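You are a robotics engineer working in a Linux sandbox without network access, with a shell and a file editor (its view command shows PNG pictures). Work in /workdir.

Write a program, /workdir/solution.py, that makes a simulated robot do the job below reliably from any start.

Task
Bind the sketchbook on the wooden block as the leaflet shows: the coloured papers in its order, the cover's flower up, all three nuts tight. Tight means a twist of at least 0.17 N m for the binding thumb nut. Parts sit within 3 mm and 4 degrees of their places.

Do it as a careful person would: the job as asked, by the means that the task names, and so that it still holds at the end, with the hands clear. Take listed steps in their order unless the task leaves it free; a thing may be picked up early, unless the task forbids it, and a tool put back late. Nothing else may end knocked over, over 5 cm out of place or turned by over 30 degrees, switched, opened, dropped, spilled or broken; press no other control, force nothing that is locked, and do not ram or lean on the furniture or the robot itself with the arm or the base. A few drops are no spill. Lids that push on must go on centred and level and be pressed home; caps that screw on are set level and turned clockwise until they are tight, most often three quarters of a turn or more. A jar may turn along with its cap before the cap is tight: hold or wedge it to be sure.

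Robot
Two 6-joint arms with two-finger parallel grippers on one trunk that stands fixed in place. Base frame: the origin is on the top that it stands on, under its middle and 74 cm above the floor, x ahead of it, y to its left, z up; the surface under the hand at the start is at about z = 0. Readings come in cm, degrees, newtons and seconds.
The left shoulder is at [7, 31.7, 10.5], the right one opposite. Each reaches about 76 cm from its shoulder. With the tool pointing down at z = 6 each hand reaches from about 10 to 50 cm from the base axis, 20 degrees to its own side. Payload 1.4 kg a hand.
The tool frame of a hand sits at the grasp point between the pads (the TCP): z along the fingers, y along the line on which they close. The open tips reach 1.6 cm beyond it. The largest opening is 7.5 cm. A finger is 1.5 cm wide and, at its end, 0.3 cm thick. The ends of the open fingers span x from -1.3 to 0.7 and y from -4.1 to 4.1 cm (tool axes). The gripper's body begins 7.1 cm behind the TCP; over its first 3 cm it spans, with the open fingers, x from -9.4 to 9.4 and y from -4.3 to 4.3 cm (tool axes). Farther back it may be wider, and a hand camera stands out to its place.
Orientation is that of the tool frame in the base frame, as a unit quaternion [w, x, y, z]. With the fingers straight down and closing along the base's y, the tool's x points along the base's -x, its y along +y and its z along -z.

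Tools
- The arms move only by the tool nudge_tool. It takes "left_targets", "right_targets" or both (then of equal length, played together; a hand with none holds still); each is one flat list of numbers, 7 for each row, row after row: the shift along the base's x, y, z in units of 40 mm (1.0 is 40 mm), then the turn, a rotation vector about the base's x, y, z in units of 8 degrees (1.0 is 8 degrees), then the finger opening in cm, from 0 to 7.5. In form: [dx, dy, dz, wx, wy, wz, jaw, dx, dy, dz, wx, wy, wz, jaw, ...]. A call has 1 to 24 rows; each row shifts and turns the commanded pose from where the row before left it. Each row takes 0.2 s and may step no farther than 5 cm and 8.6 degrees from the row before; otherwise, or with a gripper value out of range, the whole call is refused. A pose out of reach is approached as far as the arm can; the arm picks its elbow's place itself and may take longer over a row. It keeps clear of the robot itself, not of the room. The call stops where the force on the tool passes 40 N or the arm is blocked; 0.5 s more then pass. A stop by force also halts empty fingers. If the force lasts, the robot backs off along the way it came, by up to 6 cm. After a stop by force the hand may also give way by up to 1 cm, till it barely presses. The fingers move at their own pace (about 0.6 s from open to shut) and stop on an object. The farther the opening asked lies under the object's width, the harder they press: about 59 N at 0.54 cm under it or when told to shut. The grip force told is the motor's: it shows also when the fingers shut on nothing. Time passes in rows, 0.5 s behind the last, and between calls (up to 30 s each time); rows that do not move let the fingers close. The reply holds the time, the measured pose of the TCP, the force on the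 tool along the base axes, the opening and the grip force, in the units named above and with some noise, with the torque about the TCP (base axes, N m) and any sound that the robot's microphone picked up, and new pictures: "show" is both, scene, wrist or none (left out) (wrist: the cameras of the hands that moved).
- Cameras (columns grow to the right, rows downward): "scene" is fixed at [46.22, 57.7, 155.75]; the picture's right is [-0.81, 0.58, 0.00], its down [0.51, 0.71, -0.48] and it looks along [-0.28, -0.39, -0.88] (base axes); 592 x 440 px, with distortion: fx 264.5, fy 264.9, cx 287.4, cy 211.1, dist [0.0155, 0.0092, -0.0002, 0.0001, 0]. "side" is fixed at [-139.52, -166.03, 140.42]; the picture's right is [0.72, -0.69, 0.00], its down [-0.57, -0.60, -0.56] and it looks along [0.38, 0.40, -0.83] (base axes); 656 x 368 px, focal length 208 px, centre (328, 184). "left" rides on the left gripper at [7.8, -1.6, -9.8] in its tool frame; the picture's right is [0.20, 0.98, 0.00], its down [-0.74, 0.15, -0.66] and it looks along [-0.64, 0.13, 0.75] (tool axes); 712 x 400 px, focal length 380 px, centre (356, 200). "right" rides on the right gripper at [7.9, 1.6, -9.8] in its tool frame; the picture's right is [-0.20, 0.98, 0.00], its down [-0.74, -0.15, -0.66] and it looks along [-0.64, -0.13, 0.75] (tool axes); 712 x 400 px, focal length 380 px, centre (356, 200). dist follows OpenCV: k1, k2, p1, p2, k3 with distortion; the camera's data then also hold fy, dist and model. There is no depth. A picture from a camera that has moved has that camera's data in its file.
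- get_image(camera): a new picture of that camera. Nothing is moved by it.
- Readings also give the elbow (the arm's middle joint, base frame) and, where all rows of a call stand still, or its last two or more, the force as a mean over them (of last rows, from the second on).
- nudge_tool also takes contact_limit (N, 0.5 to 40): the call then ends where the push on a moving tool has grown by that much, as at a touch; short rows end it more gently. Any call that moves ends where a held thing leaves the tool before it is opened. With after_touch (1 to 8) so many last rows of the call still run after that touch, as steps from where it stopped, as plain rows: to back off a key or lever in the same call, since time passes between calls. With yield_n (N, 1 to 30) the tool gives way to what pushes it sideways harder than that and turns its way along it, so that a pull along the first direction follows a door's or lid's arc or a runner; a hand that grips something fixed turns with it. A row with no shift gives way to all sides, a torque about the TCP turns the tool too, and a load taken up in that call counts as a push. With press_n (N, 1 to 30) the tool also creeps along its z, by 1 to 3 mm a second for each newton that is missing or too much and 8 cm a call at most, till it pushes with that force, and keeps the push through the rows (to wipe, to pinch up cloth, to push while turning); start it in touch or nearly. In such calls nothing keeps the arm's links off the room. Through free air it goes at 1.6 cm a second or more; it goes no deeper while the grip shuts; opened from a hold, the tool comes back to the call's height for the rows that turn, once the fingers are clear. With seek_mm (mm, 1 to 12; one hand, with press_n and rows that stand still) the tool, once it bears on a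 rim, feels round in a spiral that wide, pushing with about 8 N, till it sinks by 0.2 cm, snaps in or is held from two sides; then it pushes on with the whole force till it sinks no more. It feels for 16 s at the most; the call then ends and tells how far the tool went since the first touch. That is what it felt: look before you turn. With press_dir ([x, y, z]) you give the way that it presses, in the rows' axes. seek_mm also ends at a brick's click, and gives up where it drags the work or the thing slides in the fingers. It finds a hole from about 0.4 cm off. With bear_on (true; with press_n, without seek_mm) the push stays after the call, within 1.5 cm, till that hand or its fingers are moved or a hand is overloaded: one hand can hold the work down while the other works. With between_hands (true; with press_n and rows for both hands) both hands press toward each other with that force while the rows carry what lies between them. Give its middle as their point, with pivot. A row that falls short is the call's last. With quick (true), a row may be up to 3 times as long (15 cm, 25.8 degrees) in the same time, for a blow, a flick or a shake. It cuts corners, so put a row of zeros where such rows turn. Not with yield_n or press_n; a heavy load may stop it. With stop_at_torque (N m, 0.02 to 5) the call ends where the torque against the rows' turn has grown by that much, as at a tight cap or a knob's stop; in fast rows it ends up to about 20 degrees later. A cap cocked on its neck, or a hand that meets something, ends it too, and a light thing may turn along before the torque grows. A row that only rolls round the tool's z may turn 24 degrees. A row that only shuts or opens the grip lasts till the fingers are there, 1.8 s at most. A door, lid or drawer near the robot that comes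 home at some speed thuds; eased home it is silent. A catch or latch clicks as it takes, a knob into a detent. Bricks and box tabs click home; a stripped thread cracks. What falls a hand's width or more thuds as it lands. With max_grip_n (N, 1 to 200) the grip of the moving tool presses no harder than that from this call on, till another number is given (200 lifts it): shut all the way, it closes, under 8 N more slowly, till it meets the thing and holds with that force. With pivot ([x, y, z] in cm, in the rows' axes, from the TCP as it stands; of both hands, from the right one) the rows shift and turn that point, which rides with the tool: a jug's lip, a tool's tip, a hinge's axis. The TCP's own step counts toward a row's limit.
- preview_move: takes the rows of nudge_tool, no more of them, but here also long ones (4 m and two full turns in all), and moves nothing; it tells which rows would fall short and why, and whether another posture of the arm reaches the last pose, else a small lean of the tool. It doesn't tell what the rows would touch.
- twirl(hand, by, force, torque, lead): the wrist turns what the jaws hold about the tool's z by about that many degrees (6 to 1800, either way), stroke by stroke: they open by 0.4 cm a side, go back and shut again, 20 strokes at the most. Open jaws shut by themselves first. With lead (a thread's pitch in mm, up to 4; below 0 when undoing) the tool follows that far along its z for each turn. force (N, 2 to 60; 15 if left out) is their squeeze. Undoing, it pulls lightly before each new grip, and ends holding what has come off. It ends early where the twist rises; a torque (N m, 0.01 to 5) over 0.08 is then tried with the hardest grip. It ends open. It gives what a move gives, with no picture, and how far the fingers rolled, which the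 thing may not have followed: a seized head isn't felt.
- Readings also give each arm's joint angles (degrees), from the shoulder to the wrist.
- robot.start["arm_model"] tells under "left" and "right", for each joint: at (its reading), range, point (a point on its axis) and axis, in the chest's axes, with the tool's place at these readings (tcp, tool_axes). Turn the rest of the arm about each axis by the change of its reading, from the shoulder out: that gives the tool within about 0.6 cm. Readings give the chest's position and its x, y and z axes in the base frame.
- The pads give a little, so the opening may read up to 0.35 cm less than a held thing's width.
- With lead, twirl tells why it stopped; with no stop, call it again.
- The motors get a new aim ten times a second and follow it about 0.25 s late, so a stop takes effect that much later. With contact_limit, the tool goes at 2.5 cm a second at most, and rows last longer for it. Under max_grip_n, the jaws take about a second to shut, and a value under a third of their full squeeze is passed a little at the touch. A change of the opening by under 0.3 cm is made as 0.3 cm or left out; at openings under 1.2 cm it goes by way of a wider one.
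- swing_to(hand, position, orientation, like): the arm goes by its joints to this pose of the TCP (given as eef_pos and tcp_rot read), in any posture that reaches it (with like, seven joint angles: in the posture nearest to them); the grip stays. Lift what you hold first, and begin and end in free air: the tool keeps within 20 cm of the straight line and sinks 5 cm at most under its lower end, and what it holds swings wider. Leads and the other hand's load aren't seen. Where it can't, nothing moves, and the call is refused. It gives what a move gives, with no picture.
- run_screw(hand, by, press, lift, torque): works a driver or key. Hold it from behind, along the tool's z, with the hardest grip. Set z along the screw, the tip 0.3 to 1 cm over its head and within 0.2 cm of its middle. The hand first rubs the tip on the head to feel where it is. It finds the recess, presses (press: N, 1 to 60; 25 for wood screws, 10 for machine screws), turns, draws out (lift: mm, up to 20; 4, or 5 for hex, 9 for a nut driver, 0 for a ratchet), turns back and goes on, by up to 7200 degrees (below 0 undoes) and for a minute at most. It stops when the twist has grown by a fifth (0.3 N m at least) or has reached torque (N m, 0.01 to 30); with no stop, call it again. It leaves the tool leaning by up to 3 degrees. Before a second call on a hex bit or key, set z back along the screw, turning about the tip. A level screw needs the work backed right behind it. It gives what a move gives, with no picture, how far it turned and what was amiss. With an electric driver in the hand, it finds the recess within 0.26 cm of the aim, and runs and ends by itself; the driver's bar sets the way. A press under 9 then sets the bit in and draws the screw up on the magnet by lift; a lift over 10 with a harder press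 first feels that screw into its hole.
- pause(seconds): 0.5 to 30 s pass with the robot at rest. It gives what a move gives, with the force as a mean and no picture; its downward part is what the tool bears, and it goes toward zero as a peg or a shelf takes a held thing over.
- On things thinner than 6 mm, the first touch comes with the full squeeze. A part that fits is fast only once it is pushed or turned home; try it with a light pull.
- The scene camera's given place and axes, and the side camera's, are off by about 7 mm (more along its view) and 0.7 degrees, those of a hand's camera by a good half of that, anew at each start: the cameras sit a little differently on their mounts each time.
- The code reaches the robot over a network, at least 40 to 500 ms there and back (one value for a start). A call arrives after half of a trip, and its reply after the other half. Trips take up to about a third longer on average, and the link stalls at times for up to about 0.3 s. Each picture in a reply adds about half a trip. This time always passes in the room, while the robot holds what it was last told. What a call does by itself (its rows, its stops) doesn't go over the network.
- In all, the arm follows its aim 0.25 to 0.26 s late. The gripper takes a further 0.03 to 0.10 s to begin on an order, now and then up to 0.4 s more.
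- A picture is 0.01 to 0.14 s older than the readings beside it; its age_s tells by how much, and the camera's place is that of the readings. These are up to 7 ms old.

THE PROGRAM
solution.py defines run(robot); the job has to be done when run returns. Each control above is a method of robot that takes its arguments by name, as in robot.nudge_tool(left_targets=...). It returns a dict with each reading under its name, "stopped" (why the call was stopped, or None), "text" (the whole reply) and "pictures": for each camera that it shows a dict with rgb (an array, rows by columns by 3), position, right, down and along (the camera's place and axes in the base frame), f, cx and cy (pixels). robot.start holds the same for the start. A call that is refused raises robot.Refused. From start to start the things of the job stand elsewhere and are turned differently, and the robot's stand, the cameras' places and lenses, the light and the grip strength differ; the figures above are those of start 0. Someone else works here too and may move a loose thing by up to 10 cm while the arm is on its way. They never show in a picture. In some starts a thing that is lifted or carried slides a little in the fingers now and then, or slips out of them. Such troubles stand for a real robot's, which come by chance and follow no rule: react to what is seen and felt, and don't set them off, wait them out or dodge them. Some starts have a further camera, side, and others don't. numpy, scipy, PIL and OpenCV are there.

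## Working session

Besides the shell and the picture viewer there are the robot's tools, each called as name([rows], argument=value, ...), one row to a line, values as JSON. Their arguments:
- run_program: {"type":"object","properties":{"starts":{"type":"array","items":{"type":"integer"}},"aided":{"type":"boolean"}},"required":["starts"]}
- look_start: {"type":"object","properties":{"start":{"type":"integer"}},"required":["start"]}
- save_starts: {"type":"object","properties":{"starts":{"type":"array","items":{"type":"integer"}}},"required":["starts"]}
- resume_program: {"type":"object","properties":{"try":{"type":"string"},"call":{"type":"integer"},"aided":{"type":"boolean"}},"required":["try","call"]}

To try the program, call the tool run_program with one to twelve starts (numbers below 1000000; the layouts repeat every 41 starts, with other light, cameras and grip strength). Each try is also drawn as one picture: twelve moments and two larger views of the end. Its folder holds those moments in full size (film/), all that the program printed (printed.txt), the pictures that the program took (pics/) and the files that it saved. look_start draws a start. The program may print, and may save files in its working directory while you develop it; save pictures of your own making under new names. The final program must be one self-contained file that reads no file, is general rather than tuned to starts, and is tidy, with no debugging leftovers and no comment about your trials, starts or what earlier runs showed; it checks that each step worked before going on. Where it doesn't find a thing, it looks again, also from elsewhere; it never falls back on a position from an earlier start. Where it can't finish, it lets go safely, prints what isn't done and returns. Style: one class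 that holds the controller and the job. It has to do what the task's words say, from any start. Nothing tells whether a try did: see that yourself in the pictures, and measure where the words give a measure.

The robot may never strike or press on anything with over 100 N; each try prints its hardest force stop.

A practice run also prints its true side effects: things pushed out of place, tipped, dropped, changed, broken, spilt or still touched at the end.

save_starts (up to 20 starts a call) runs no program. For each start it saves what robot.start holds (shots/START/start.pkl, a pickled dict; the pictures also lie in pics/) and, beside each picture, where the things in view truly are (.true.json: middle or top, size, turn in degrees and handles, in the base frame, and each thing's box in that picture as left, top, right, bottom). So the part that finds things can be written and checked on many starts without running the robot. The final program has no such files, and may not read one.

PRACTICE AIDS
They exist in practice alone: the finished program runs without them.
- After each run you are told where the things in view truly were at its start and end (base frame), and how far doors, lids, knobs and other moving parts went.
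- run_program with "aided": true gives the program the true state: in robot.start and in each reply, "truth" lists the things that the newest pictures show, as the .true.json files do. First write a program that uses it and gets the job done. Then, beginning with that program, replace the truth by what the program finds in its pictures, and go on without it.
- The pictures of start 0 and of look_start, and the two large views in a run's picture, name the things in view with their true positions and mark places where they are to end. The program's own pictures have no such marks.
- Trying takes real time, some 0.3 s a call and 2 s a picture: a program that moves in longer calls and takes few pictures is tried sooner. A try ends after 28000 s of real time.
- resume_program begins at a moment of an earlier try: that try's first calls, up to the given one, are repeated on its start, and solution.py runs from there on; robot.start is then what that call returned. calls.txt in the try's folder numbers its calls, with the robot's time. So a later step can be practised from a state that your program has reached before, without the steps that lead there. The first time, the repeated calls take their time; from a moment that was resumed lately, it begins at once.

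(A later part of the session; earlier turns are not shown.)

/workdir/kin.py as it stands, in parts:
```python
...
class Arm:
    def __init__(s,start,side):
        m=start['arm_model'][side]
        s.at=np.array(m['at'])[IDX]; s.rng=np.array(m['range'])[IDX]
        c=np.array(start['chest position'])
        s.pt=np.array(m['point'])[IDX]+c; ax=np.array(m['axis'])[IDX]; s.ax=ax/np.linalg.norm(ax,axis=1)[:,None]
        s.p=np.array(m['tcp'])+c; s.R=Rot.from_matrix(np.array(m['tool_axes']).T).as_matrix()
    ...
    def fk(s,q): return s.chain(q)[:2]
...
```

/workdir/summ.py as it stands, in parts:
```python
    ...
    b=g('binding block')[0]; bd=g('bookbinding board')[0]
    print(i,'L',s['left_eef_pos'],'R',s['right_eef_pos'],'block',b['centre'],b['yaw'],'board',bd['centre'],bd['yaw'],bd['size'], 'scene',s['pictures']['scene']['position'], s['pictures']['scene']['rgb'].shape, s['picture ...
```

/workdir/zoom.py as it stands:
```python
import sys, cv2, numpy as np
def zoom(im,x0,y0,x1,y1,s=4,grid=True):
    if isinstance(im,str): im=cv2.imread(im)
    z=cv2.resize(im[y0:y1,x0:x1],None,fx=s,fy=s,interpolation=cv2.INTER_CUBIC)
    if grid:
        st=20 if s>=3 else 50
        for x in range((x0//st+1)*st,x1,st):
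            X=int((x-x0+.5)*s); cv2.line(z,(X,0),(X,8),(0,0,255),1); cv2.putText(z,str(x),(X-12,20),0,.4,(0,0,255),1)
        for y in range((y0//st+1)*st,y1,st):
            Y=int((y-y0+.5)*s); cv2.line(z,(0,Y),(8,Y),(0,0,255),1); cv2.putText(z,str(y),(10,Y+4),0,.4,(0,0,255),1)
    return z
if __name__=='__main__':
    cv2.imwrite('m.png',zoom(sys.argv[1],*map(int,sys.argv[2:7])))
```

View /workdir/m.png

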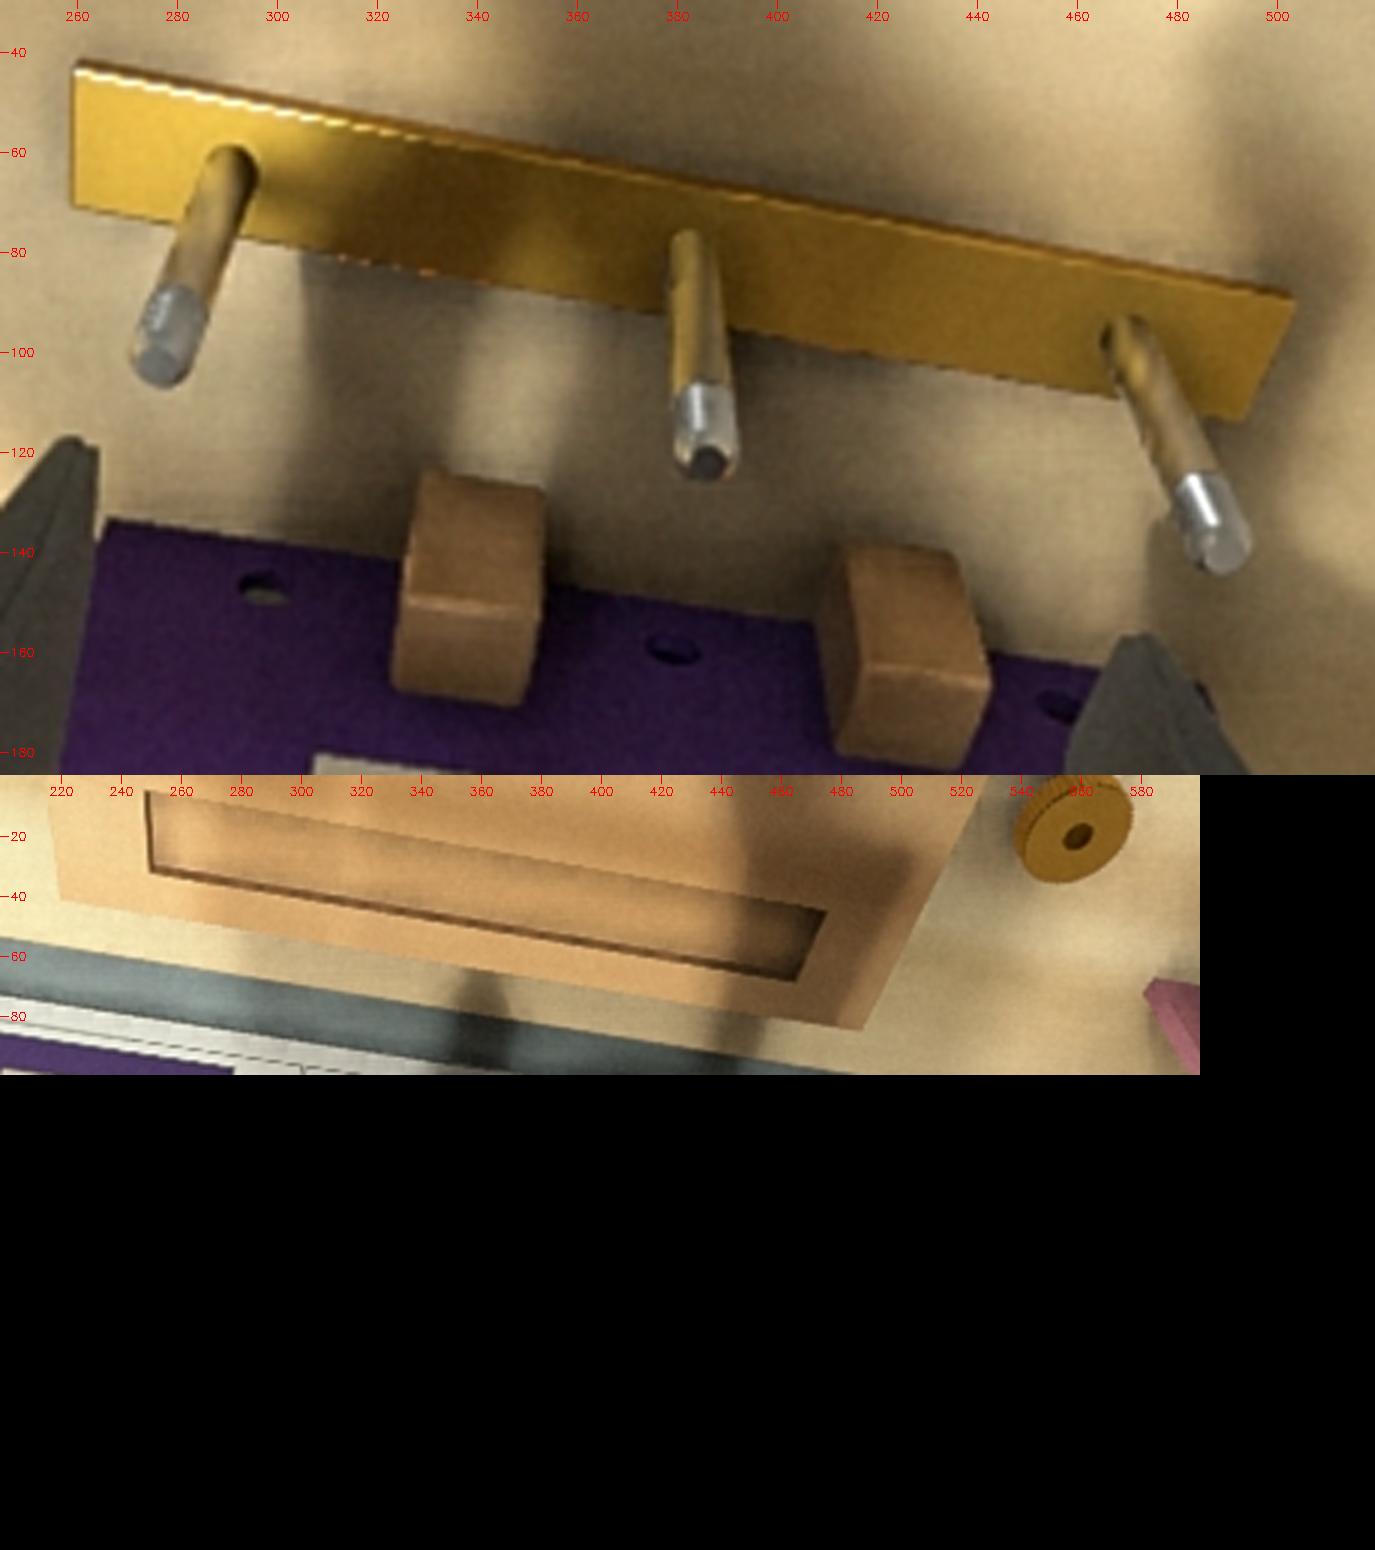

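```bash
cd /workdir; cat > mont.py <<'E'
import sys, cv2, numpy as np
def mont(ims,cols=2,out='m.png',scale=1.0):
    ims=[cv2.imread(i) if isinstance(i,str) else i for i in ims]
    rows=[]
    for i in range(0,len(ims),cols):
        r=ims[i:i+cols]; h=max(a.shape[0] for a in r)
        rows.append(np.hstack([cv2.copyMakeBorder(a,0,h-a.shape[0],0,0,cv2.BORDER_CONSTANT) for a in r]))
    w=max(r.shape[1] for r in rows)
    m=np.vstack([cv2.copyMakeBorder(r,0,0,0,w-r.shape[1],cv2.BORDER_CONSTANT) for r in rows])
    if scale!=1: m=cv2.resize(m,None,fx=scale,fy=scale,interpolation=cv2.INTER_AREA if scale<1 else cv2.INTER_CUBIC)
    cv2.imwrite(out,m)
if __name__=='__main__':
    mont(sys.argv[3:],int(sys.argv[1]),scale=float(sys.argv[2]))
E
cat > aik.py <<'E'
import numpy as np
from scipy.spatial.transform import Rotation as Rot
def rv(v): return Rot.from_rotvec(v).as_matrix()
def Rx(a): return rv([np.radians(a),0,0])
def Ry(a): return rv([0,np.radians(a),0])
def Rz(a): return rv([0,0,np.radians(a)])
DOWN=np.diag([-1.,1,-1])
LO=np.array([-148,-88,2,-88,2,-118.]); HI=np.array([173,118,175,88,178,118.])
def aik(side,p,R):
    s=1 if side=='left' else -1
    w=np.array(p)-16.63*R[:,2]-4.41*R[:,0]-[6.02,30*s,10.5]
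    th=np.arctan2(w[1],w[0]); rho=np.hypot(w[0],w[1])
    M=Rz(-np.degrees(th))@R; z=M[:,2]
    phi=np.arcsin(np.clip(z[1],-1,1)); pitch=np.arctan2(z[0],z[2])
    if pitch<-0.5: pitch+=2*np.pi
    R0=Ry(np.degrees(pitch)-90)@Rz(np.degrees(phi))@np.array([[0,0,1.],[0,1,0],[-1,0,0]])
    N=R0.T@M; roll=np.degrees(np.arctan2(N[1,0],N[0,0]))
    a=rho-2-7.4*np.sin(pitch); b=w[2]-7.4*np.cos(pitch); d=np.hypot(a,b)
    L1,L2=26.4,np.hypot(24.5,6); c=(d*d-L1*L1-L2*L2)/(2*L1*L2)
    if abs(c)>1: return None
    e=np.arccos(c); j2=np.arctan2(a,b)-np.arctan2(L2*np.sin(e),L1+L2*np.cos(e))
    j2=np.degrees(j2); j3=np.degrees(e+np.arctan2(6,24.5))
    return np.array([-s*np.degrees(th),j2,j3,np.degrees(pitch)-j2-j3,90+s*np.degrees(phi),-s*roll])
def margin(q): return -99 if q is None else min((q-LO).min(),(HI-q).min())
if __name__=='__main__':
    import pickle; from kin import Arm
    s=pickle.load(open('shots/0/start.pkl','rb')); np.set_printoptions(precision=1,suppress=True,linewidth=150)
    for side in('left','right'):
        a=Arm(s,side)
        for q in ([10,20,100,30,60,40],[-40,-20,150,-30,140,-90]):
            print(q,aik(side,*a.fk(np.array(q,float))))
E
python3 aik.py
cat > feas.py <<'E'
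from aik import *
np.set_printoptions(precision=0,suppress=True,linewidth=150)
H=np.array([[0,0,1.],[0,1,0],[-1,0,0]])
# sheet frame: origin middle hole, x toward holes edge, z up
def place(B,zh,tilt,gx,gy,ang,roll):
    S=Ry(tilt); o=np.array([B[0]+2.7,B[1],zh])
    return o+S@[gx,gy,0], S@Rz(ang)@H@Rz(roll)
for B in ((41,34),(36,34),(41,39),(36,39)):
  print('B',B)
  for gx,gy,ang in ((-9,0,0),(-6.5,0,0),(-8.5,-5,20),(-8.5,-5,35),(-8.5,-5,45),(-8.5,-5,55),(-8.5,5,-20),(-8.5,5,-35),(-8.5,5,-45),(-7,0,45),(-7,0,-45)):
    out=[]
    for roll in (90,-90):
        for zh in (11.2,9.5,7.5):
            for tilt in range(0,60):
                q=aik('left',*place(B,zh,tilt,gx,gy,ang,roll))
                if margin(q)>3: break
            out.append(tilt)
            if zh==11.2: out.append(q)
    print((gx,gy,ang),*out)
E
python3 feas.py
```

```text
[10, 20, 100, 30, 60, 40] [ 10.  20. 100.  30.  60.  40.]
[-40, -20, 150, -30, 140, -90] [-40. -20. 150. -30. 140. -90.]
[10, 20, 100, 30, 60, 40] [ 10.  20. 100.  30.  60.  40.]
[-40, -20, 150, -30, 140, -90] [-40.  -19.9 150.  -30.  140.  -90. ]
B (41, 34)
(-9, 0, 0) 15 [  2. -50. 172. -17.  92. -90.] 18 21 12 [-34. -35. 172. -32.  57.  82.] 15 18
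(-6.5, 0, 0) 14 [  2. -35. 171. -32.  91. -90.] 17 20 10 [-29. -20. 172. -50.  61.  84.] 13 15
(-8.5, -5, 20) 5 [ 36.  -4. 172. -69. 145. -85.] 7 9 15 [ 11. -49. 171. -16. 121.  93.] 17 20
(-8.5, -5, 35) 1 [ 38.  14. 163. -85. 163. -88.] 3 4 11 [ 27. -34. 172. -29. 151. 100.] 14 16
(-8.5, -5, 45) 1 [ 38.  17. 156. -77. 173. -85.] 1 2 6 [ 34. -17. 171. -43. 168. 106.] 7 9
(-8.5, -5, 55) 9 [ 36.  19. 120.  57. 175.   9.] 9 9 59 [ 25.   7.  96.  85. 150. 136.] 59 59
(-8.5, 5, -20) 9 [ -40.  -26.  172.  -39.   30. -102.] 11 14 1 [-51.  15. 161. -83.  19.  88.] 2 4
(-8.5, 5, -35) 1 [-49.   7. 170. -79.   6. -97.] 2 2 4 [-51.  10. 144. -26.   5.  55.] 4 4
(-8.5, 5, -45) 59 [ -35.   11.   87.   91.   38. -142.] 59 59 7 [-49.  31. 107.  83.   7. -36.] 6 5
(-7, 0, 45) 1 [ 26.  17. 160. -84. 161. -89.] 3 4 10 [ 16. -22. 172. -45. 151.  96.] 13 15
(-7, 0, -45) 1 [-39.   8. 169. -81.   6. -96.] 2 3 4 [-41.  12. 144. -34.   5.  60.] 4 4
B (36, 34)
(-9, 0, 0) 16 [  3. -79. 172.  13.  93. -89.] 20 23 15 [-47. -57. 171.  -2.  45.  75.] 17 21
(-6.5, 0, 0) 18 [  2. -63. 171.  -0.  92. -89.] 21 24 15 [-39. -47. 171. -16.  52.  78.] 18 21
(-8.5, -5, 20) 11 [ 46. -34. 171. -23. 154. -72.] 13 16 16 [ 18. -75. 171.  13. 127.  96.] 19 23
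(-8.5, -5, 35) 1 [ 47.   7. 171. -83. 172. -85.] 2 3 12 [ 39. -56. 171.   8. 162. 115.] 51 51
(-8.5, -5, 45) 8 [ 45.   3. 140.  43. 174.   0.] 8 8 59 [ 25. -10. 109.  78. 143. 127.] 59 59
(-8.5, -5, 55) 14 [ 43.  20. 122.  84. 168.  35.] 11 9 59 [ 29.  -1. 105.  92. 149. 145.] 59 59
(-8.5, 5, -20) 59 [ -28.  -15.  109.   68.   58. -119.] 59 59 1 [-62.  10. 167. -80.   8.  84.] 2 3
(-8.5, 5, -35) 59 [ -37.   -4.  102.   83.   45. -137.] 59 2 5 [-59.  23. 122.  81.   6. -44.] 4 3
(-8.5, 5, -45) 59 [ -41.    5.   96.   96.   39. -152.] 59 59 25 [-54.  19. 110.  85.  21. -17.] 18 14
(-7, 0, 45) 2 [ 33.   7. 169. -80. 167. -85.] 3 5 15 [ 22. -51. 171.  -4. 156. 104.] 17 21
(-7, 0, -45) 59 [ -31.   -4.  107.   82.   37. -136.] 59 59 6 [-48.  19. 126.  70.   5. -31.] 6 6
B (41, 39)
(-9, 0, 0) 14 [-20. -45. 172. -22.  71. -95.] 17 20 6 [-48.  -9. 172. -63.  43.  83.] 8 11
(-6.5, 0, 0) 13 [-17. -31. 171. -36.  74. -94.] 16 19 3 [-43.   5. 170. -81.  47.  87.] 5 7
(-8.5, -5, 20) 11 [ 21. -25. 172. -43. 130. -85.] 14 16 15 [-11. -49. 172. -19. 100.  87.] 18 21
(-8.5, -5, 35) 2 [ 27.   9. 169. -84. 152. -88.] 4 7 14 [  8. -43. 172. -23. 133.  93.] 17 20
(-8.5, -5, 45) 2 [ 28.  12. 162. -80. 163. -87.] 3 5 12 [ 17. -33. 171. -30. 152.  98.] 14 17
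(-8.5, -5, 55) 1 [ 28.  18. 156. -79. 173. -86.] 1 2 6 [ 24. -13. 172. -51. 168. 102.] 8 10
(-8.5, 5, -20) 2 [-52.   5. 170. -79.  18. -95.] 3 4 0 [-58.  23. 151. -84.  12.  90.] 1 2
(-8.5, 5, -35) 59 [ -39.   11.   85.   86.   45. -140.] 59 59 6 [-56.  26. 111.  58.   5. -12.] 6 6
(-8.5, 5, -45) 59 [ -41.   21.   76.  101.   40. -153.] 59 59 59 [-45.  38.  62. 102.  41.  22.] 23 18
(-7, 0, 45) 2 [ 15.  13. 163. -84. 150. -89.] 4 7 13 [ -1. -28. 171. -41. 134.  90.] 15 18
(-7, 0, -45) 59 [ -34.   12.   89.   87.   38. -141.] 59 59 7 [-47.  29. 108.  68.   5. -21.] 7 7
B (36, 39)
(-9, 0, 0) 16 [-30. -71. 171.   8.  62. -99.] 19 23 10 [-61. -33. 172. -29.  31.  73.] 12 15
(-6.5, 0, 0) 17 [-23. -58. 171.  -5.  68. -97.] 20 24 10 [-54. -24. 171. -40.  38.  77.] 12 15
(-8.5, -5, 20) 16 [ 28. -52. 171.  -7. 137. -79.] 18 22 17 [-17. -75. 171.  10.  94.  85.] 20 24
(-8.5, -5, 35) 10 [ 34. -25. 171. -33. 158. -75.] 12 15 16 [ 12. -71. 172.   9. 137.  95.] 19 23
(-8.5, -5, 45) 2 [ 35.   4. 172. -78. 170. -83.] 3 4 14 [ 25. -58. 171.   5. 158. 106.] 17 20
(-8.5, -5, 55) 9 [ 33.  -2. 146.  22. 175. -21.] 9 9 59 [ 18. -11. 113.  75. 151. 123.] 59 59
(-8.5, 5, -20) 59 [ -39.   -8.  103.   73.   55. -131.] 59 59 5 [-67.   4. 144.   0.   6.  34.] 5 5
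(-8.5, 5, -35) 59 [ -45.    5.   92.   91.   45. -148.] 59 59 14 [-63.  25. 109.  84.  15. -31.] 12 10
(-8.5, 5, -45) 59 [ -48.   14.   85.  105.   42. -162.] 59 59 59 [-50.  31.  74. 102.  43.  14.] 59 59
(-7, 0, 45) 8 [ 19.  -9. 172. -60. 154. -84.] 10 13 18 [ -2. -56. 171.  -8. 133.  89.] 21 25
(-7, 0, -45) 59 [ -39.    5.   98.   92.   39. -150.] 59 59 16 [-54.  25. 111.  85.  15. -30.] 13 11
```

```bash
cd /workdir; cat > vis.py <<'E'
import numpy as np, cv2, json, pickle
from scipy.spatial.transform import Rotation as Rot
from scipy import ndimage
def rv(v): return cv2.Rodrigues(np.asarray(v,float))[0]
def vr(R): return Rot.from_matrix(R).as_rotvec()
def quat(q): return Rot.from_quat([q[1],q[2],q[3],q[0]]).as_matrix()
def T(R=np.eye(3),p=(0,0,0)):
    M=np.eye(4); M[:3,:3]=R; M[:3,3]=p; return M
def inv(M): return T(M[:3,:3].T,-M[:3,:3].T@M[:3,3])
def ap(M,P): return np.asarray(P,float)@M[:3,:3].T+M[:3,3]
def campose(pic):
    R=np.array([pic['right'],pic['down'],pic['along']],float).T
    return T(Rot.from_matrix(R).as_matrix(),pic['position'])
def loadpic(f):
    d=json.load(open(f[:-4]+'.json')); d['rgb']=cv2.imread(f)[:,:,::-1].copy(); return d
F=380.3; C=np.array([355.5,199.5])
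def proj(cam,P):
    Q=ap(inv(cam),P); return Q[...,:2]/np.maximum(Q[...,2:],1e-3)*F+C,Q[...,2]
def ray(cam,u):
    u=np.asarray(u,float); d=np.concatenate([(u-C)/F,np.ones(u.shape[:-1]+(1,))],-1); return d@cam[:3,:3].T
def onplane(cam,u,val,ax=2):
    d=ray(cam,u); return cam[:3,3]+d*((val-cam[ax,3])/d[...,ax])[...,None]
def box(c,s): return (np.array(c,float),np.array(s,float)/2)
SLOTS={'blue':(-7.2,-25.5,.5),'back':(-3.2,-25.5,.3),'brown':(.8,-25.5,.5),'yellow':(4.8,-25.5,.5),'front':(-7.2,25.5,.3),'green':(-3.2,25.5,.5),'white':(.8,25.5,.5),'pink':(4.8,25.5,.5)}
def world():
    b={'board':box((-6,0,.45),(30,80,.9)),'block':box((0,0,3.4),(9,18,5)),'strip':box((-15.5,-27,2.15),(2.2,14.8,.5))}
    for k,(x,y,t) in SLOTS.items(): b[k]=box((x,y,6.8),(t,14.8,11.8))
    return b
def edges(boxes,eye,step=0.5):
    P=[];D=[];I=[]
    for n,(c,h) in enumerate(boxes):
        for a in range(3):
            b,d=(a+1)%3,(a+2)%3
            m=int(max(1,min(2*h[a]/step,120)))
            if h[a]<.3: continue
            t=(np.arange(m)+.5)/m*2-1
            for sb in(-1,1):
                for sd in(-1,1):
                    if sb*(eye[b]-c[b])>h[b] or sd*(eye[d]-c[d])>h[d]:
                        p=np.tile(c,(m,1)); p[:,a]+=t*h[a]; p[:,b]+=sb*h[b]; p[:,d]+=sd*h[d]
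                        P.append(p); D.append(np.tile(np.eye(3)[a],(m,1))); I.append(np.full(m,n))
    return np.vstack(P),np.vstack(D),np.concatenate(I)
def hidden(boxes,eye,P,eps=.03):
    d=P-eye; d[np.abs(d)<1e-9]=1e-9; out=np.zeros(len(P),bool)
    for c,h in boxes:
        t0=(c-h+eps-eye)/d; t1=(c+h-eps-eye)/d
        a=np.minimum(t0,t1).max(1); b=np.maximum(t0,t1).min(1)
        out|=(a<b)&(a<1)&(b>0)
    return out
def prep(rgb): return cv2.GaussianBlur(np.log(rgb.astype(np.float32)+25),(0,0),.6)
def sample(img,U):
    sh=U.shape[:-1]; U=U.reshape(-1,U.shape[-2],2).astype(np.float32)
    return cv2.remap(img,U[...,0],U[...,1],cv2.INTER_LINEAR,borderMode=cv2.BORDER_REPLICATE).reshape(sh+img.shape[2:])
FM=np.zeros((400,712),np.uint8)
cv2.fillPoly(FM,[np.array([[258,100],[280,115],[215,370],[380,335],[440,335],[450,150],[475,140],[625,290],[690,400],[85,400],[25,300],[60,250],[170,195]])],1)
cv2.fillPoly(FM,[np.array([[280,115],[215,370],[380,335],[440,335],[450,150]])],0)
def visible(boxes,cam,mask,step=.5,occl=()):
    eye=cam[:3,3]; P,D,I=edges(boxes,eye,step)
    u,z=proj(cam,P); ok=(z>3)&(u[:,0]>4)&(u[:,0]<707)&(u[:,1]>4)&(u[:,1]<395)
    P,D,I,u=P[ok],D[ok],I[ok],u[ok]
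    ok=~hidden(list(boxes)+list(occl),eye,P)&(mask[u[:,1].astype(int),u[:,0].astype(int)]==0)
    return P[ok],D[ok],I[ok]
def normals(cam,P,D):
    u,_=proj(cam,P); t=proj(cam,P+.01*D)[0]-u; t/=np.linalg.norm(t,axis=1)[:,None]+1e-12
    return u,t,np.c_[-t[:,1],t[:,0]]
def search(L,u,t,n,r,nh=3):
    s=np.arange(-r-2,r+2.1,.5); k=np.arange(-3,4,1.5)
    U=u[:,None,None]+k[None,:,None,None]*t[:,None,None]+s[None,None,:,None]*n[:,None,None]
    pr=sample(L,U).mean(1)
    g=np.linalg.norm(pr[:,3:]-pr[:,:-3],axis=2); s=(s[3:]+s[:-3])/2
    pk=(g[:,1:-1]>=g[:,:-2])&(g[:,1:-1]>g[:,2:])
    v=np.where(pk,g[:,1:-1],0); i=np.argsort(-v,1)[:,:nh]; R=np.arange(len(u))[:,None]
    a,b,c=g[R,i],g[R,i+1],g[R,i+2]
    off=s[i+1]+.25*(a-c)/np.minimum(a-2*b+c,-1e-6)
    v=v[R,i]; return np.where(v>0,off,99),v
def step(cam,x): return T(rv(x[3:])@cam[:3,:3],cam[:3,3]+x[:3])
def jac(cam,P,n):
    Q=ap(inv(cam),P); g=np.c_[n*F/Q[:,2:],-(n*Q[:,:2]).sum(1)*F/Q[:,2]**2]@cam[:3,:3].T
    return -np.c_[g,np.cross(P-cam[:3,3],g)]
def coarse(L,boxes,cam,mask,rng=55):
    P,D,I=visible(boxes,cam,mask,1.0)
    gx=cv2.Sobel(L,-1,1,0)/8; gy=cv2.Sobel(L,-1,0,1)/8
    maps=[]
    for k in range(8):
        a=k*np.pi/8; g=np.linalg.norm(gx*np.cos(a)+gy*np.sin(a),axis=2)-np.linalg.norm(-gx*np.sin(a)+gy*np.cos(a),axis=2)
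        g=np.clip((g-.015)/.05,0,1)*(mask==0); g=cv2.GaussianBlur(cv2.dilate(g.astype(np.float32),np.ones((5,5))),(0,0),2); maps.append(np.pad(g,100))
    maps=np.array(maps); best=(-1,)
    A=np.arange(-rng,rng+1,4)/F
    for roll in np.radians(np.arange(-6,6.1,1.5)):
        c0=T(cam[:3,:3]@rv([0,0,roll]),cam[:3,3]); u,t,n=normals(c0,P,D)
        o=np.round(np.arctan2(n[:,1],n[:,0])/np.pi*8).astype(int)%8; x,y=((u-C)/F).T
        a,b=np.meshgrid(A,A); a=a.ravel()[:,None]; b=b.ravel()[:,None]
        w=1-a*x-b*y; U=((x+a)/w*F+C[0]+100.5).astype(int).clip(0,911); V=((y+b)/w*F+C[1]+100.5).astype(int).clip(0,599)
        sc=maps[o,V,U].mean(1); i=sc.argmax()
        if sc[i]>best[0]: best=(sc[i],T(c0[:3,:3]@rv([b[i,0],-a[i,0],0]),cam[:3,3]))
    return best[1],best[0]
def track(L,boxes,cam,mask,prior=None,sig=(1.5,.08),radii=(12,8,5,3,2),occl=()):
    prior=cam if prior is None else prior
    W=np.r_[[1/sig[0]]*3,[1/sig[1]]*3]
    for r in radii:
        P,D,I=visible(boxes,cam,mask,.5,occl)
        u,t,n=normals(cam,P,D); off,v=search(L,u,t,n,r); q=np.clip((v-.03)/.1,0,1)
        tgt=(u*n).sum(1)[:,None]+off
        for it in range(6):
            s=max(.5,r/(1.5+it*.7))
            res=tgt-(proj(cam,P)[0]*n).sum(1)[:,None]
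            w=q*np.exp(-.5*(res/s)**2); w=w/(w.sum(1,keepdims=True)+.1)
            e=(w*res).sum(1)/(w.sum(1)+1e-9); w=w.sum(1)/s**2
            J=jac(cam,P,n); x0=np.r_[cam[:3,3]-prior[:3,3],vr(cam[:3,:3]@prior[:3,:3].T)]
            H=J.T@(J*w[:,None])+np.diag(W**2)
            cam=step(cam,np.linalg.solve(H,J.T@(w*e)-W**2*x0))
    good=w*s*s>.5
    return cam,dict(H=H,frac=good.mean(),n=good.sum(),rms=np.sqrt((e[good]**2).mean()),P=P,good=good,e=e,I=I,nrm=n)
def draw(rgb,cam,info,s=1):
    im=cv2.resize(rgb[:,:,::-1],None,fx=s,fy=s,interpolation=cv2.INTER_CUBIC); u,_=proj(cam,info['P'])
    for p,g in zip(u,info['good']): cv2.circle(im,(int((p[0]+.5)*s),int((p[1]+.5)*s)),1,(0,255,0) if g else (0,0,255),-1)
    return im
E
cat > t1.py <<'E'
from vis import *; from mont import mont; import glob,time
np.set_printoptions(precision=2,suppress=True,linewidth=150)
B=T(p=(41,34,0)); bx=list(world().values()); ims=[]; cams={}
for f in sorted(glob.glob('runs/005_start0/pics/*left.png')):
    pic=loadpic(f); c0=inv(B)@campose(pic); L=prep(pic['rgb']); t=time.time()
    c,sc=coarse(L,bx,c0,FM); c,info=track(L,bx,c,FM,c0); cams[f[-12:-9]]=c
    tcp=np.array([-.6,7.3,-.9]) 
    print(f[-12:],'%.2f'%sc,'dp',c[:3,3]-c0[:3,3],'dr',np.degrees(vr(c[:3,:3]@c0[:3,:3].T)),'frac %.2f n %d rms %.2f  %.1fs'%(info['frac'],info['n'],info['rms'],time.time()-t))
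    ims.append(draw(pic['rgb'],c,info))
pickle.dump(cams,open('cams5.pkl','wb'))
mont(ims[:2]+ims[3:],3,scale=.75)
E
python3 t1.py
```

```text
000_left.png 0.86 dp [ 0.23 -0.02  0.22] dr [-1.8  -0.03 -2.44] frac 0.97 n 281 rms 0.49  0.3s
007_left.png 0.86 dp [0.57 0.22 0.52] dr [-2.06  0.91 -2.47] frac 0.87 n 404 rms 0.50  0.2s
009_left.png 0.82 dp [ 0.64  1.06 -0.18] dr [ 0.79  1.09 -2.24] frac 1.00 n 34 rms 0.15  0.2s
012_left.png 0.76 dp [0.03 0.11 0.52] dr [ 0.1   0.46 -2.38] frac 0.96 n 281 rms 0.29  0.2s
014_left.png 0.75 dp [0.19 0.15 0.5 ] dr [-0.46  0.29 -2.41] frac 0.96 n 160 rms 0.28  0.2s
019_left.png 0.79 dp [0.11 0.01 0.21] dr [-1.49 -0.02 -2.33] frac 0.91 n 153 rms 0.33  0.2s
021_left.png 0.70 dp [0.37 0.05 0.19] dr [-1.75  0.21 -2.47] frac 0.92 n 101 rms 0.40  0.2s
026_left.png 0.82 dp [0.12 0.05 0.4 ] dr [-0.67  0.42 -2.34] frac 0.93 n 424 rms 0.37  0.2s
029_left.png 0.76 dp [0.3  0.21 0.18] dr [ 0.98  0.16 -2.66] frac 0.95 n 171 rms 0.26  0.2s
034_left.png 0.74 dp [0.25 0.1  0.44] dr [-0.12  0.47 -2.37] frac 0.94 n 136 rms 0.35  0.2s
```

View /workdir/m.png

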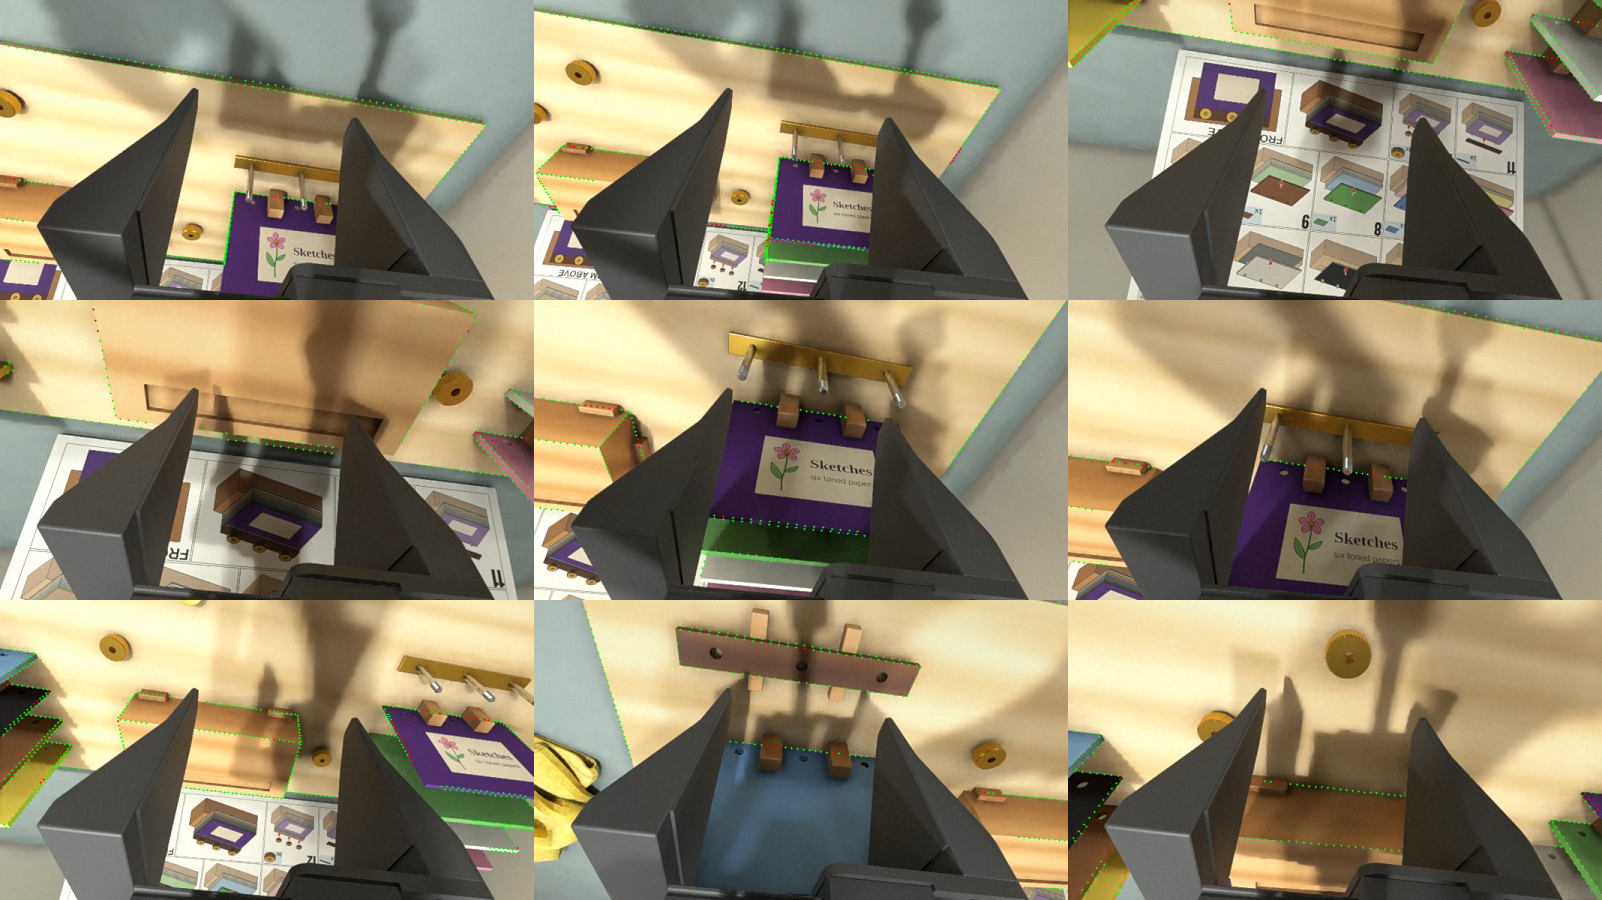

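```bash
cd /workdir; cat > t2.py <<'E'
from vis import *
np.set_printoptions(precision=2,suppress=True,linewidth=150)
c=pickle.load(open('cams5.pkl','rb'))
k=c['019']
b=onplane(k,[[330,124],[353,127],[413,138],[435,140]],.9); print('peg base',b)
t=onplane(k,[[325,150],[352,153],[417,163],[442,166]],b[:,0].mean(),0); print('peg top',t)
print('rear',onplane(k,[[323,167],[349,170],[412,180],[437,183]],t[:,2].mean()))
print('holes',onplane(k,[[297,147],[379,159.3],[292,146.5],[302.5,148]],-7.35,0))
print('bar',onplane(k,[[260,43],[259,70.5],[503.5,89],[493,114]],1.2))
print('tips',onplane(k,[[275.6,102.5],[386,122],[488.8,140],[382.5,121.5],[389.7,122.5],[379.5,118],[392.3,119.5]],6.0))
k=c['012']
print('groove',onplane(k,[[248,5],[249.5,32],[475,45],[465,68.3],[220,41],[487,84.5]],5.9))
k=c['029']
print('strip',onplane(k,[[188,38],[194,86.5],[515,88],[497,128],[242,70.3],[356.5,87.3],[463,102.7],[233.7,69],[250.3,71.7]],2.4))
print('rests',onplane(k,[[289.5,17],[312.5,20],[285,120],[304,121],[415,36.5],[437,40],[393.5,133.5],[410,135]],1.9))
E
python3 t2.py; python3 -c "
from zoom import *; from mont import *
d='runs/005_start0/pics/'
mont([zoom(d+'026_left.png',140,100,420,280,4),zoom(d+'019_left.png',20,110,190,300,3),zoom(d+'034_left.png',325,30,425,115,6)],2)
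"
```

```text
peg base [[-8.72 22.14  0.9 ]
 [-8.76 23.6   0.9 ]
 [-8.65 27.55  0.9 ]
 [-8.76 28.98  0.9 ]]
peg top [[-8.72 22.06  3.88]
 [-8.72 23.62  3.77]
 [-8.72 27.49  3.78]
 [-8.72 29.02  3.7 ]]
rear [[-7.44 22.08  3.78]
 [-7.5  23.63  3.78]
 [-7.44 27.53  3.78]
 [-7.49 29.09  3.78]]
holes [[-7.35 20.29  1.97]
 [-7.35 25.55  1.97]
 [-7.35 19.98  2.  ]
 [-7.35 20.64  1.99]]
bar [[-13.12  17.81   1.2 ]
 [-11.57  17.76   1.2 ]
 [-12.93  31.73   1.2 ]
 [-11.32  31.77   1.2 ]]
tips [[-12.34  19.51   6.  ]
 [-12.25  24.74   6.  ]
 [-12.17  29.91   6.  ]
 [-12.25  24.57   6.  ]
 [-12.26  24.92   6.  ]
 [-12.4   24.39   6.  ]
 [-12.43  25.     6.  ]]
groove [[ 1.88 -7.04  5.9 ]
 [ 3.56 -7.05  5.9 ]
 [ 1.87  7.05  5.9 ]
 [ 3.54  7.06  5.9 ]
 [ 4.51 -8.97  5.9 ]
 [ 4.45  9.    5.9 ]]
strip [[-16.6  -34.43   2.4 ]
 [-14.41 -34.42   2.4 ]
 [-16.6  -19.62   2.4 ]
 [-14.43 -19.6    2.4 ]
 [-15.52 -32.22   2.4 ]
 [-15.51 -27.     2.4 ]
 [-15.51 -21.8    2.4 ]
 [-15.53 -32.58   2.4 ]
 [-15.51 -31.86   2.4 ]]
rests [[-17.95 -30.27   1.9 ]
 [-17.99 -29.3    1.9 ]
 [-13.01 -30.27   1.9 ]
 [-13.09 -29.31   1.9 ]
 [-18.   -24.79   1.9 ]
 [-18.   -23.78   1.9 ]
 [-13.05 -24.62   1.9 ]
 [-13.09 -23.74   1.9 ]]
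```

View /workdir/m.png

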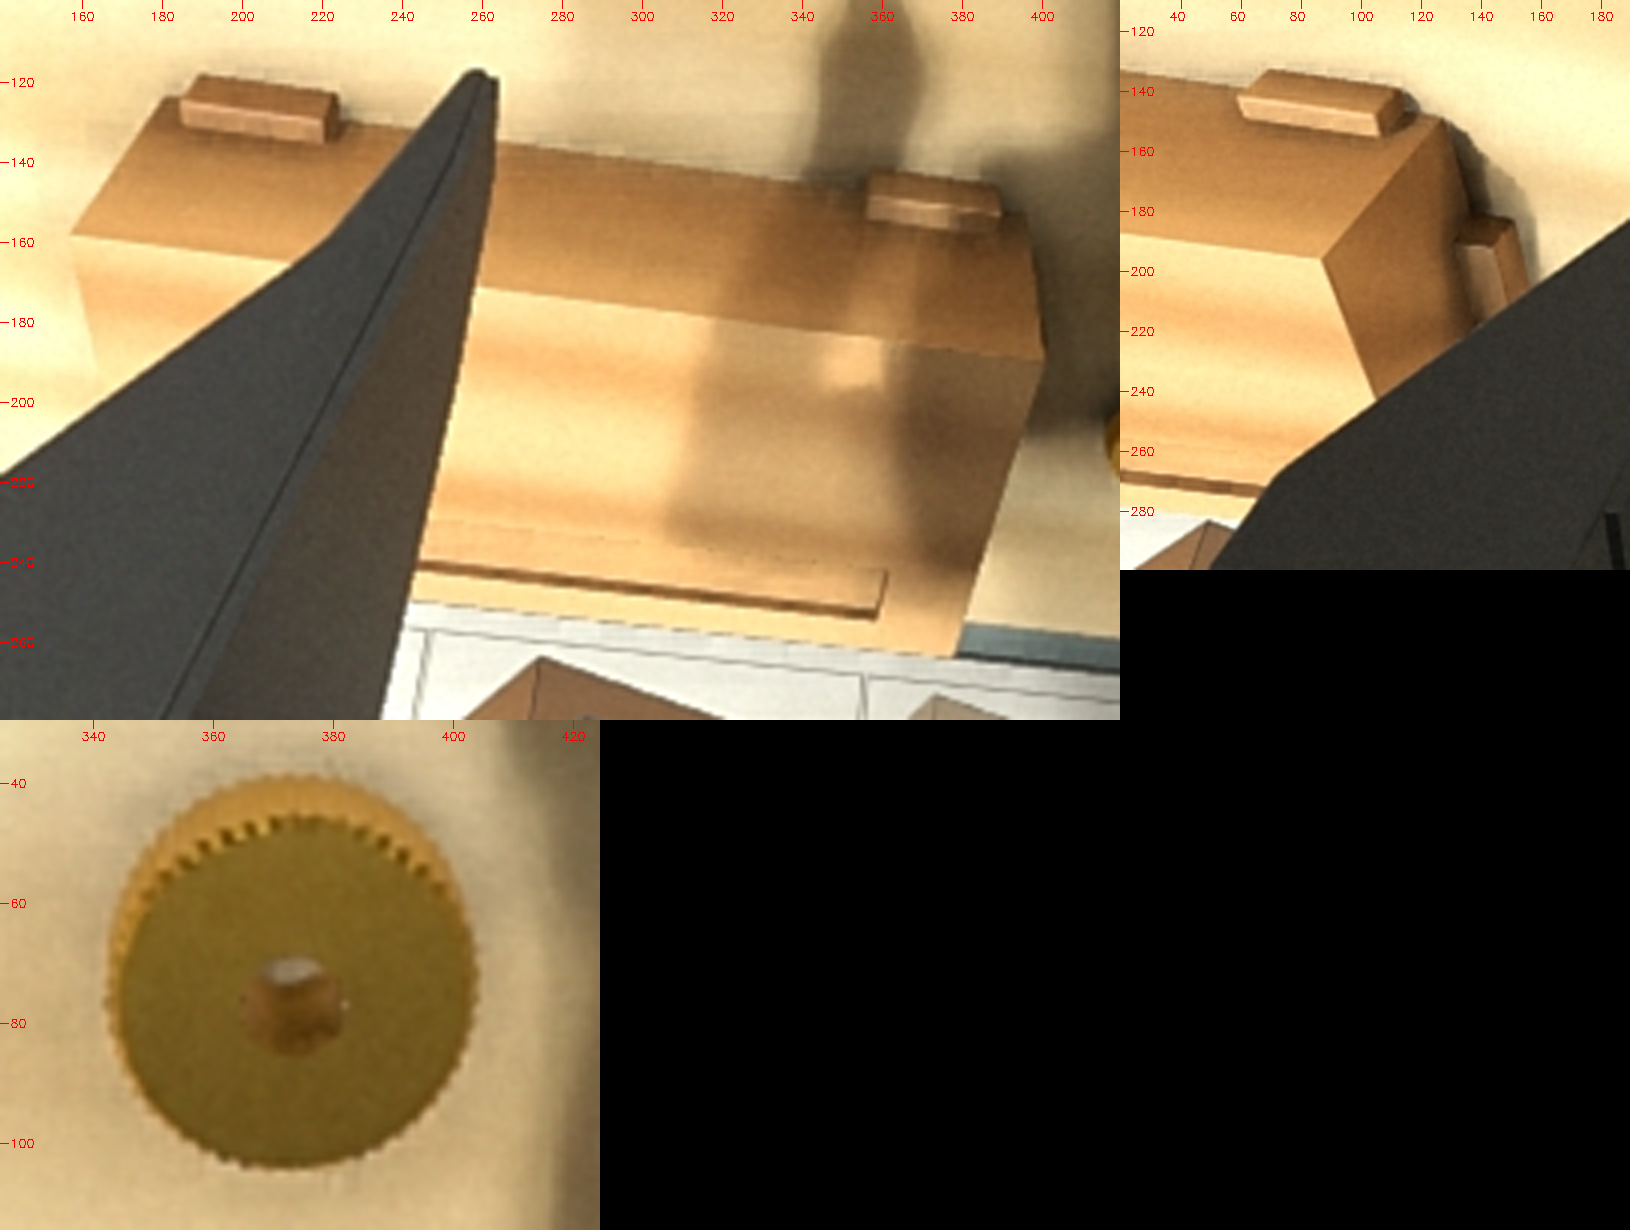

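```bash
cd /workdir; cat > dev.py <<'E'
import numpy as np, pickle, time
from vis import *
from aik import aik, margin, Rx, Ry, Rz, DOWN, LO, HI
from kin import Arm
np.set_printoptions(precision=2,suppress=True,linewidth=170)
H=np.array([[0,0,1.],[0,1,0],[-1,0,0]])
class Dev:
    def __init__(s,robot):
        s.robot=robot; s.r=robot.start; s.log=[]
        st=pickle.load(open('/workdir/shots/0/start.pkl','rb'))
        s.arm={h:Arm(st,h) for h in('left','right')}; s.jaw={h:7.5 if s.r[h+'_width']>7 else 0 for h in('left','right')}
    def pose(s,h): return T(quat(s.r[h+'_tcp_rot']),s.r[h+'_eef_pos'])
    def q(s,h): return np.array(s.r[h+'_joint angles'])[[0,1,3,4,5,6]]
    def rows(s,h,rows,**kw):
        for i in range(0,len(rows),24):
            s.r=s.robot.nudge_tool(**{h+'_targets':[float(x) for r in rows[i:i+24] for x in r]},**kw)
            if s.r['stopped']: print('  stopped:',s.r['stopped']); break
    def row(s,h,d=(0,0,0),w=(0,0,0)): return list(np.array(d)/4)+list(np.array(w)/8)+[s.jaw[h]]
    def rel(s,h,d=(0,0,0),w=(0,0,0),n=None,hold=0,**kw):
        n=n or int(max(1,np.ceil(np.linalg.norm(d)/3),np.ceil(np.linalg.norm(w)/7)))
        s.rows(h,[s.row(h,np.array(d)/n,np.array(w)/n)]*n+[s.row(h)]*hold,**kw)
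    def go(s,h,p,R,n=None,**kw):
        M=s.pose(h); s.rel(h,np.array(p)-M[:3,3],np.degrees(vr(R@M[:3,:3].T)),n,**kw); s.rep(h,p,R)
    def rep(s,h,p,R):
        M=s.pose(h); print('go',h,np.array(p),'err',M[:3,3]-p,np.degrees(vr(M[:3,:3]@R.T)),s.q(h),s.r[h+'_contact_force'],'t',s.r['t'])
    def goq(s,h,p,R,**kw):
        q1=aik(h,p,R); assert margin(q1)>0,q1
        M=s.pose(h); q0=aik(h,M[:3,3],M[:3,:3]); n=2
        while True:
            P=[s.arm[h].fk(q0+(q1-q0)*k/n) for k in range(n+1)]
            d=[(b[0]-a[0],np.degrees(vr(b[1]@a[1].T))) for a,b in zip(P,P[1:])]
            if max(max(np.linalg.norm(a)/4,np.linalg.norm(b)/8) for a,b in d)<1: break
            n+=1
        s.rows(h,[s.row(h,a,b) for a,b in d],**kw); s.rep(h,p,R)
    def grip(s,h,w,**kw):
        s.jaw[h]=w; s.rows(h,[s.row(h)]*2,**kw); print('grip',h,w,s.r[h+'_width'],s.r[h+'_gripper_force'])
    def pic(s,c,tag=''):
        r=s.robot.get_image(camera=c); p=r['pictures'][c]
        s.log.append(dict(tag=tag,cam=c,pic=p,r={k:v for k,v in s.r.items() if k not in('pictures','arm_model')},truth=r.get('truth')))
        return p
    def save(s): pickle.dump(s.log,open('log.pkl','wb'))
E
cat > solution.py <<'E'
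import sys; sys.path.insert(0,'/workdir')
from dev import *
def run(robot):
    d=Dev(robot)
    try:
        d.go('left',[16,54,17],DOWN)
        d.goq('left',[33,34,16.5],DOWN); d.goq('left',[43,34,12],DOWN); d.pic('left','L0')
        for ax in range(3):
            for k,st in enumerate([.05]*6+[-.05]*8+[.2,.2,-.2,-.2]):
                v=np.zeros(3); v[ax]=st; a=d.pose('left'); d.rel('left',v); b=d.pose('left')
                print(ax,st,b[:3,3]-a[:3,3],np.degrees(vr(b[:3,:3]@a[:3,:3].T)),d.r['left_contact_force'])
                if k%2: d.pic('left','L%d'%ax)
        d.goq('left',[33,34,16.5],DOWN)
        d.goq('left',[20,56,17],DOWN)
        R=Rz(25)@Ry(5)@H@Rz(90)
        d.goq('right',[35,-20,30],Ry(-60)@DOWN)
        d.goq('right',[30,20,26],R)
        d.goq('right',[35,33,13],R); d.pic('right','R0'); d.pic('scene')
        for ax in range(3):
            for k,st in enumerate([.1]*6+[-.1]*8+[.3,.3,-.3,-.3]):
                v=np.zeros(3); v[ax]=st; a=d.pose('right'); d.rel('right',v); b=d.pose('right')
                print(ax,st,b[:3,3]-a[:3,3],np.degrees(vr(b[:3,:3]@a[:3,:3].T)),d.r['right_contact_force'])
                if k%2: d.pic('right','R%d'%ax)
    finally: d.save()
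E
```

```text
(no output)
```

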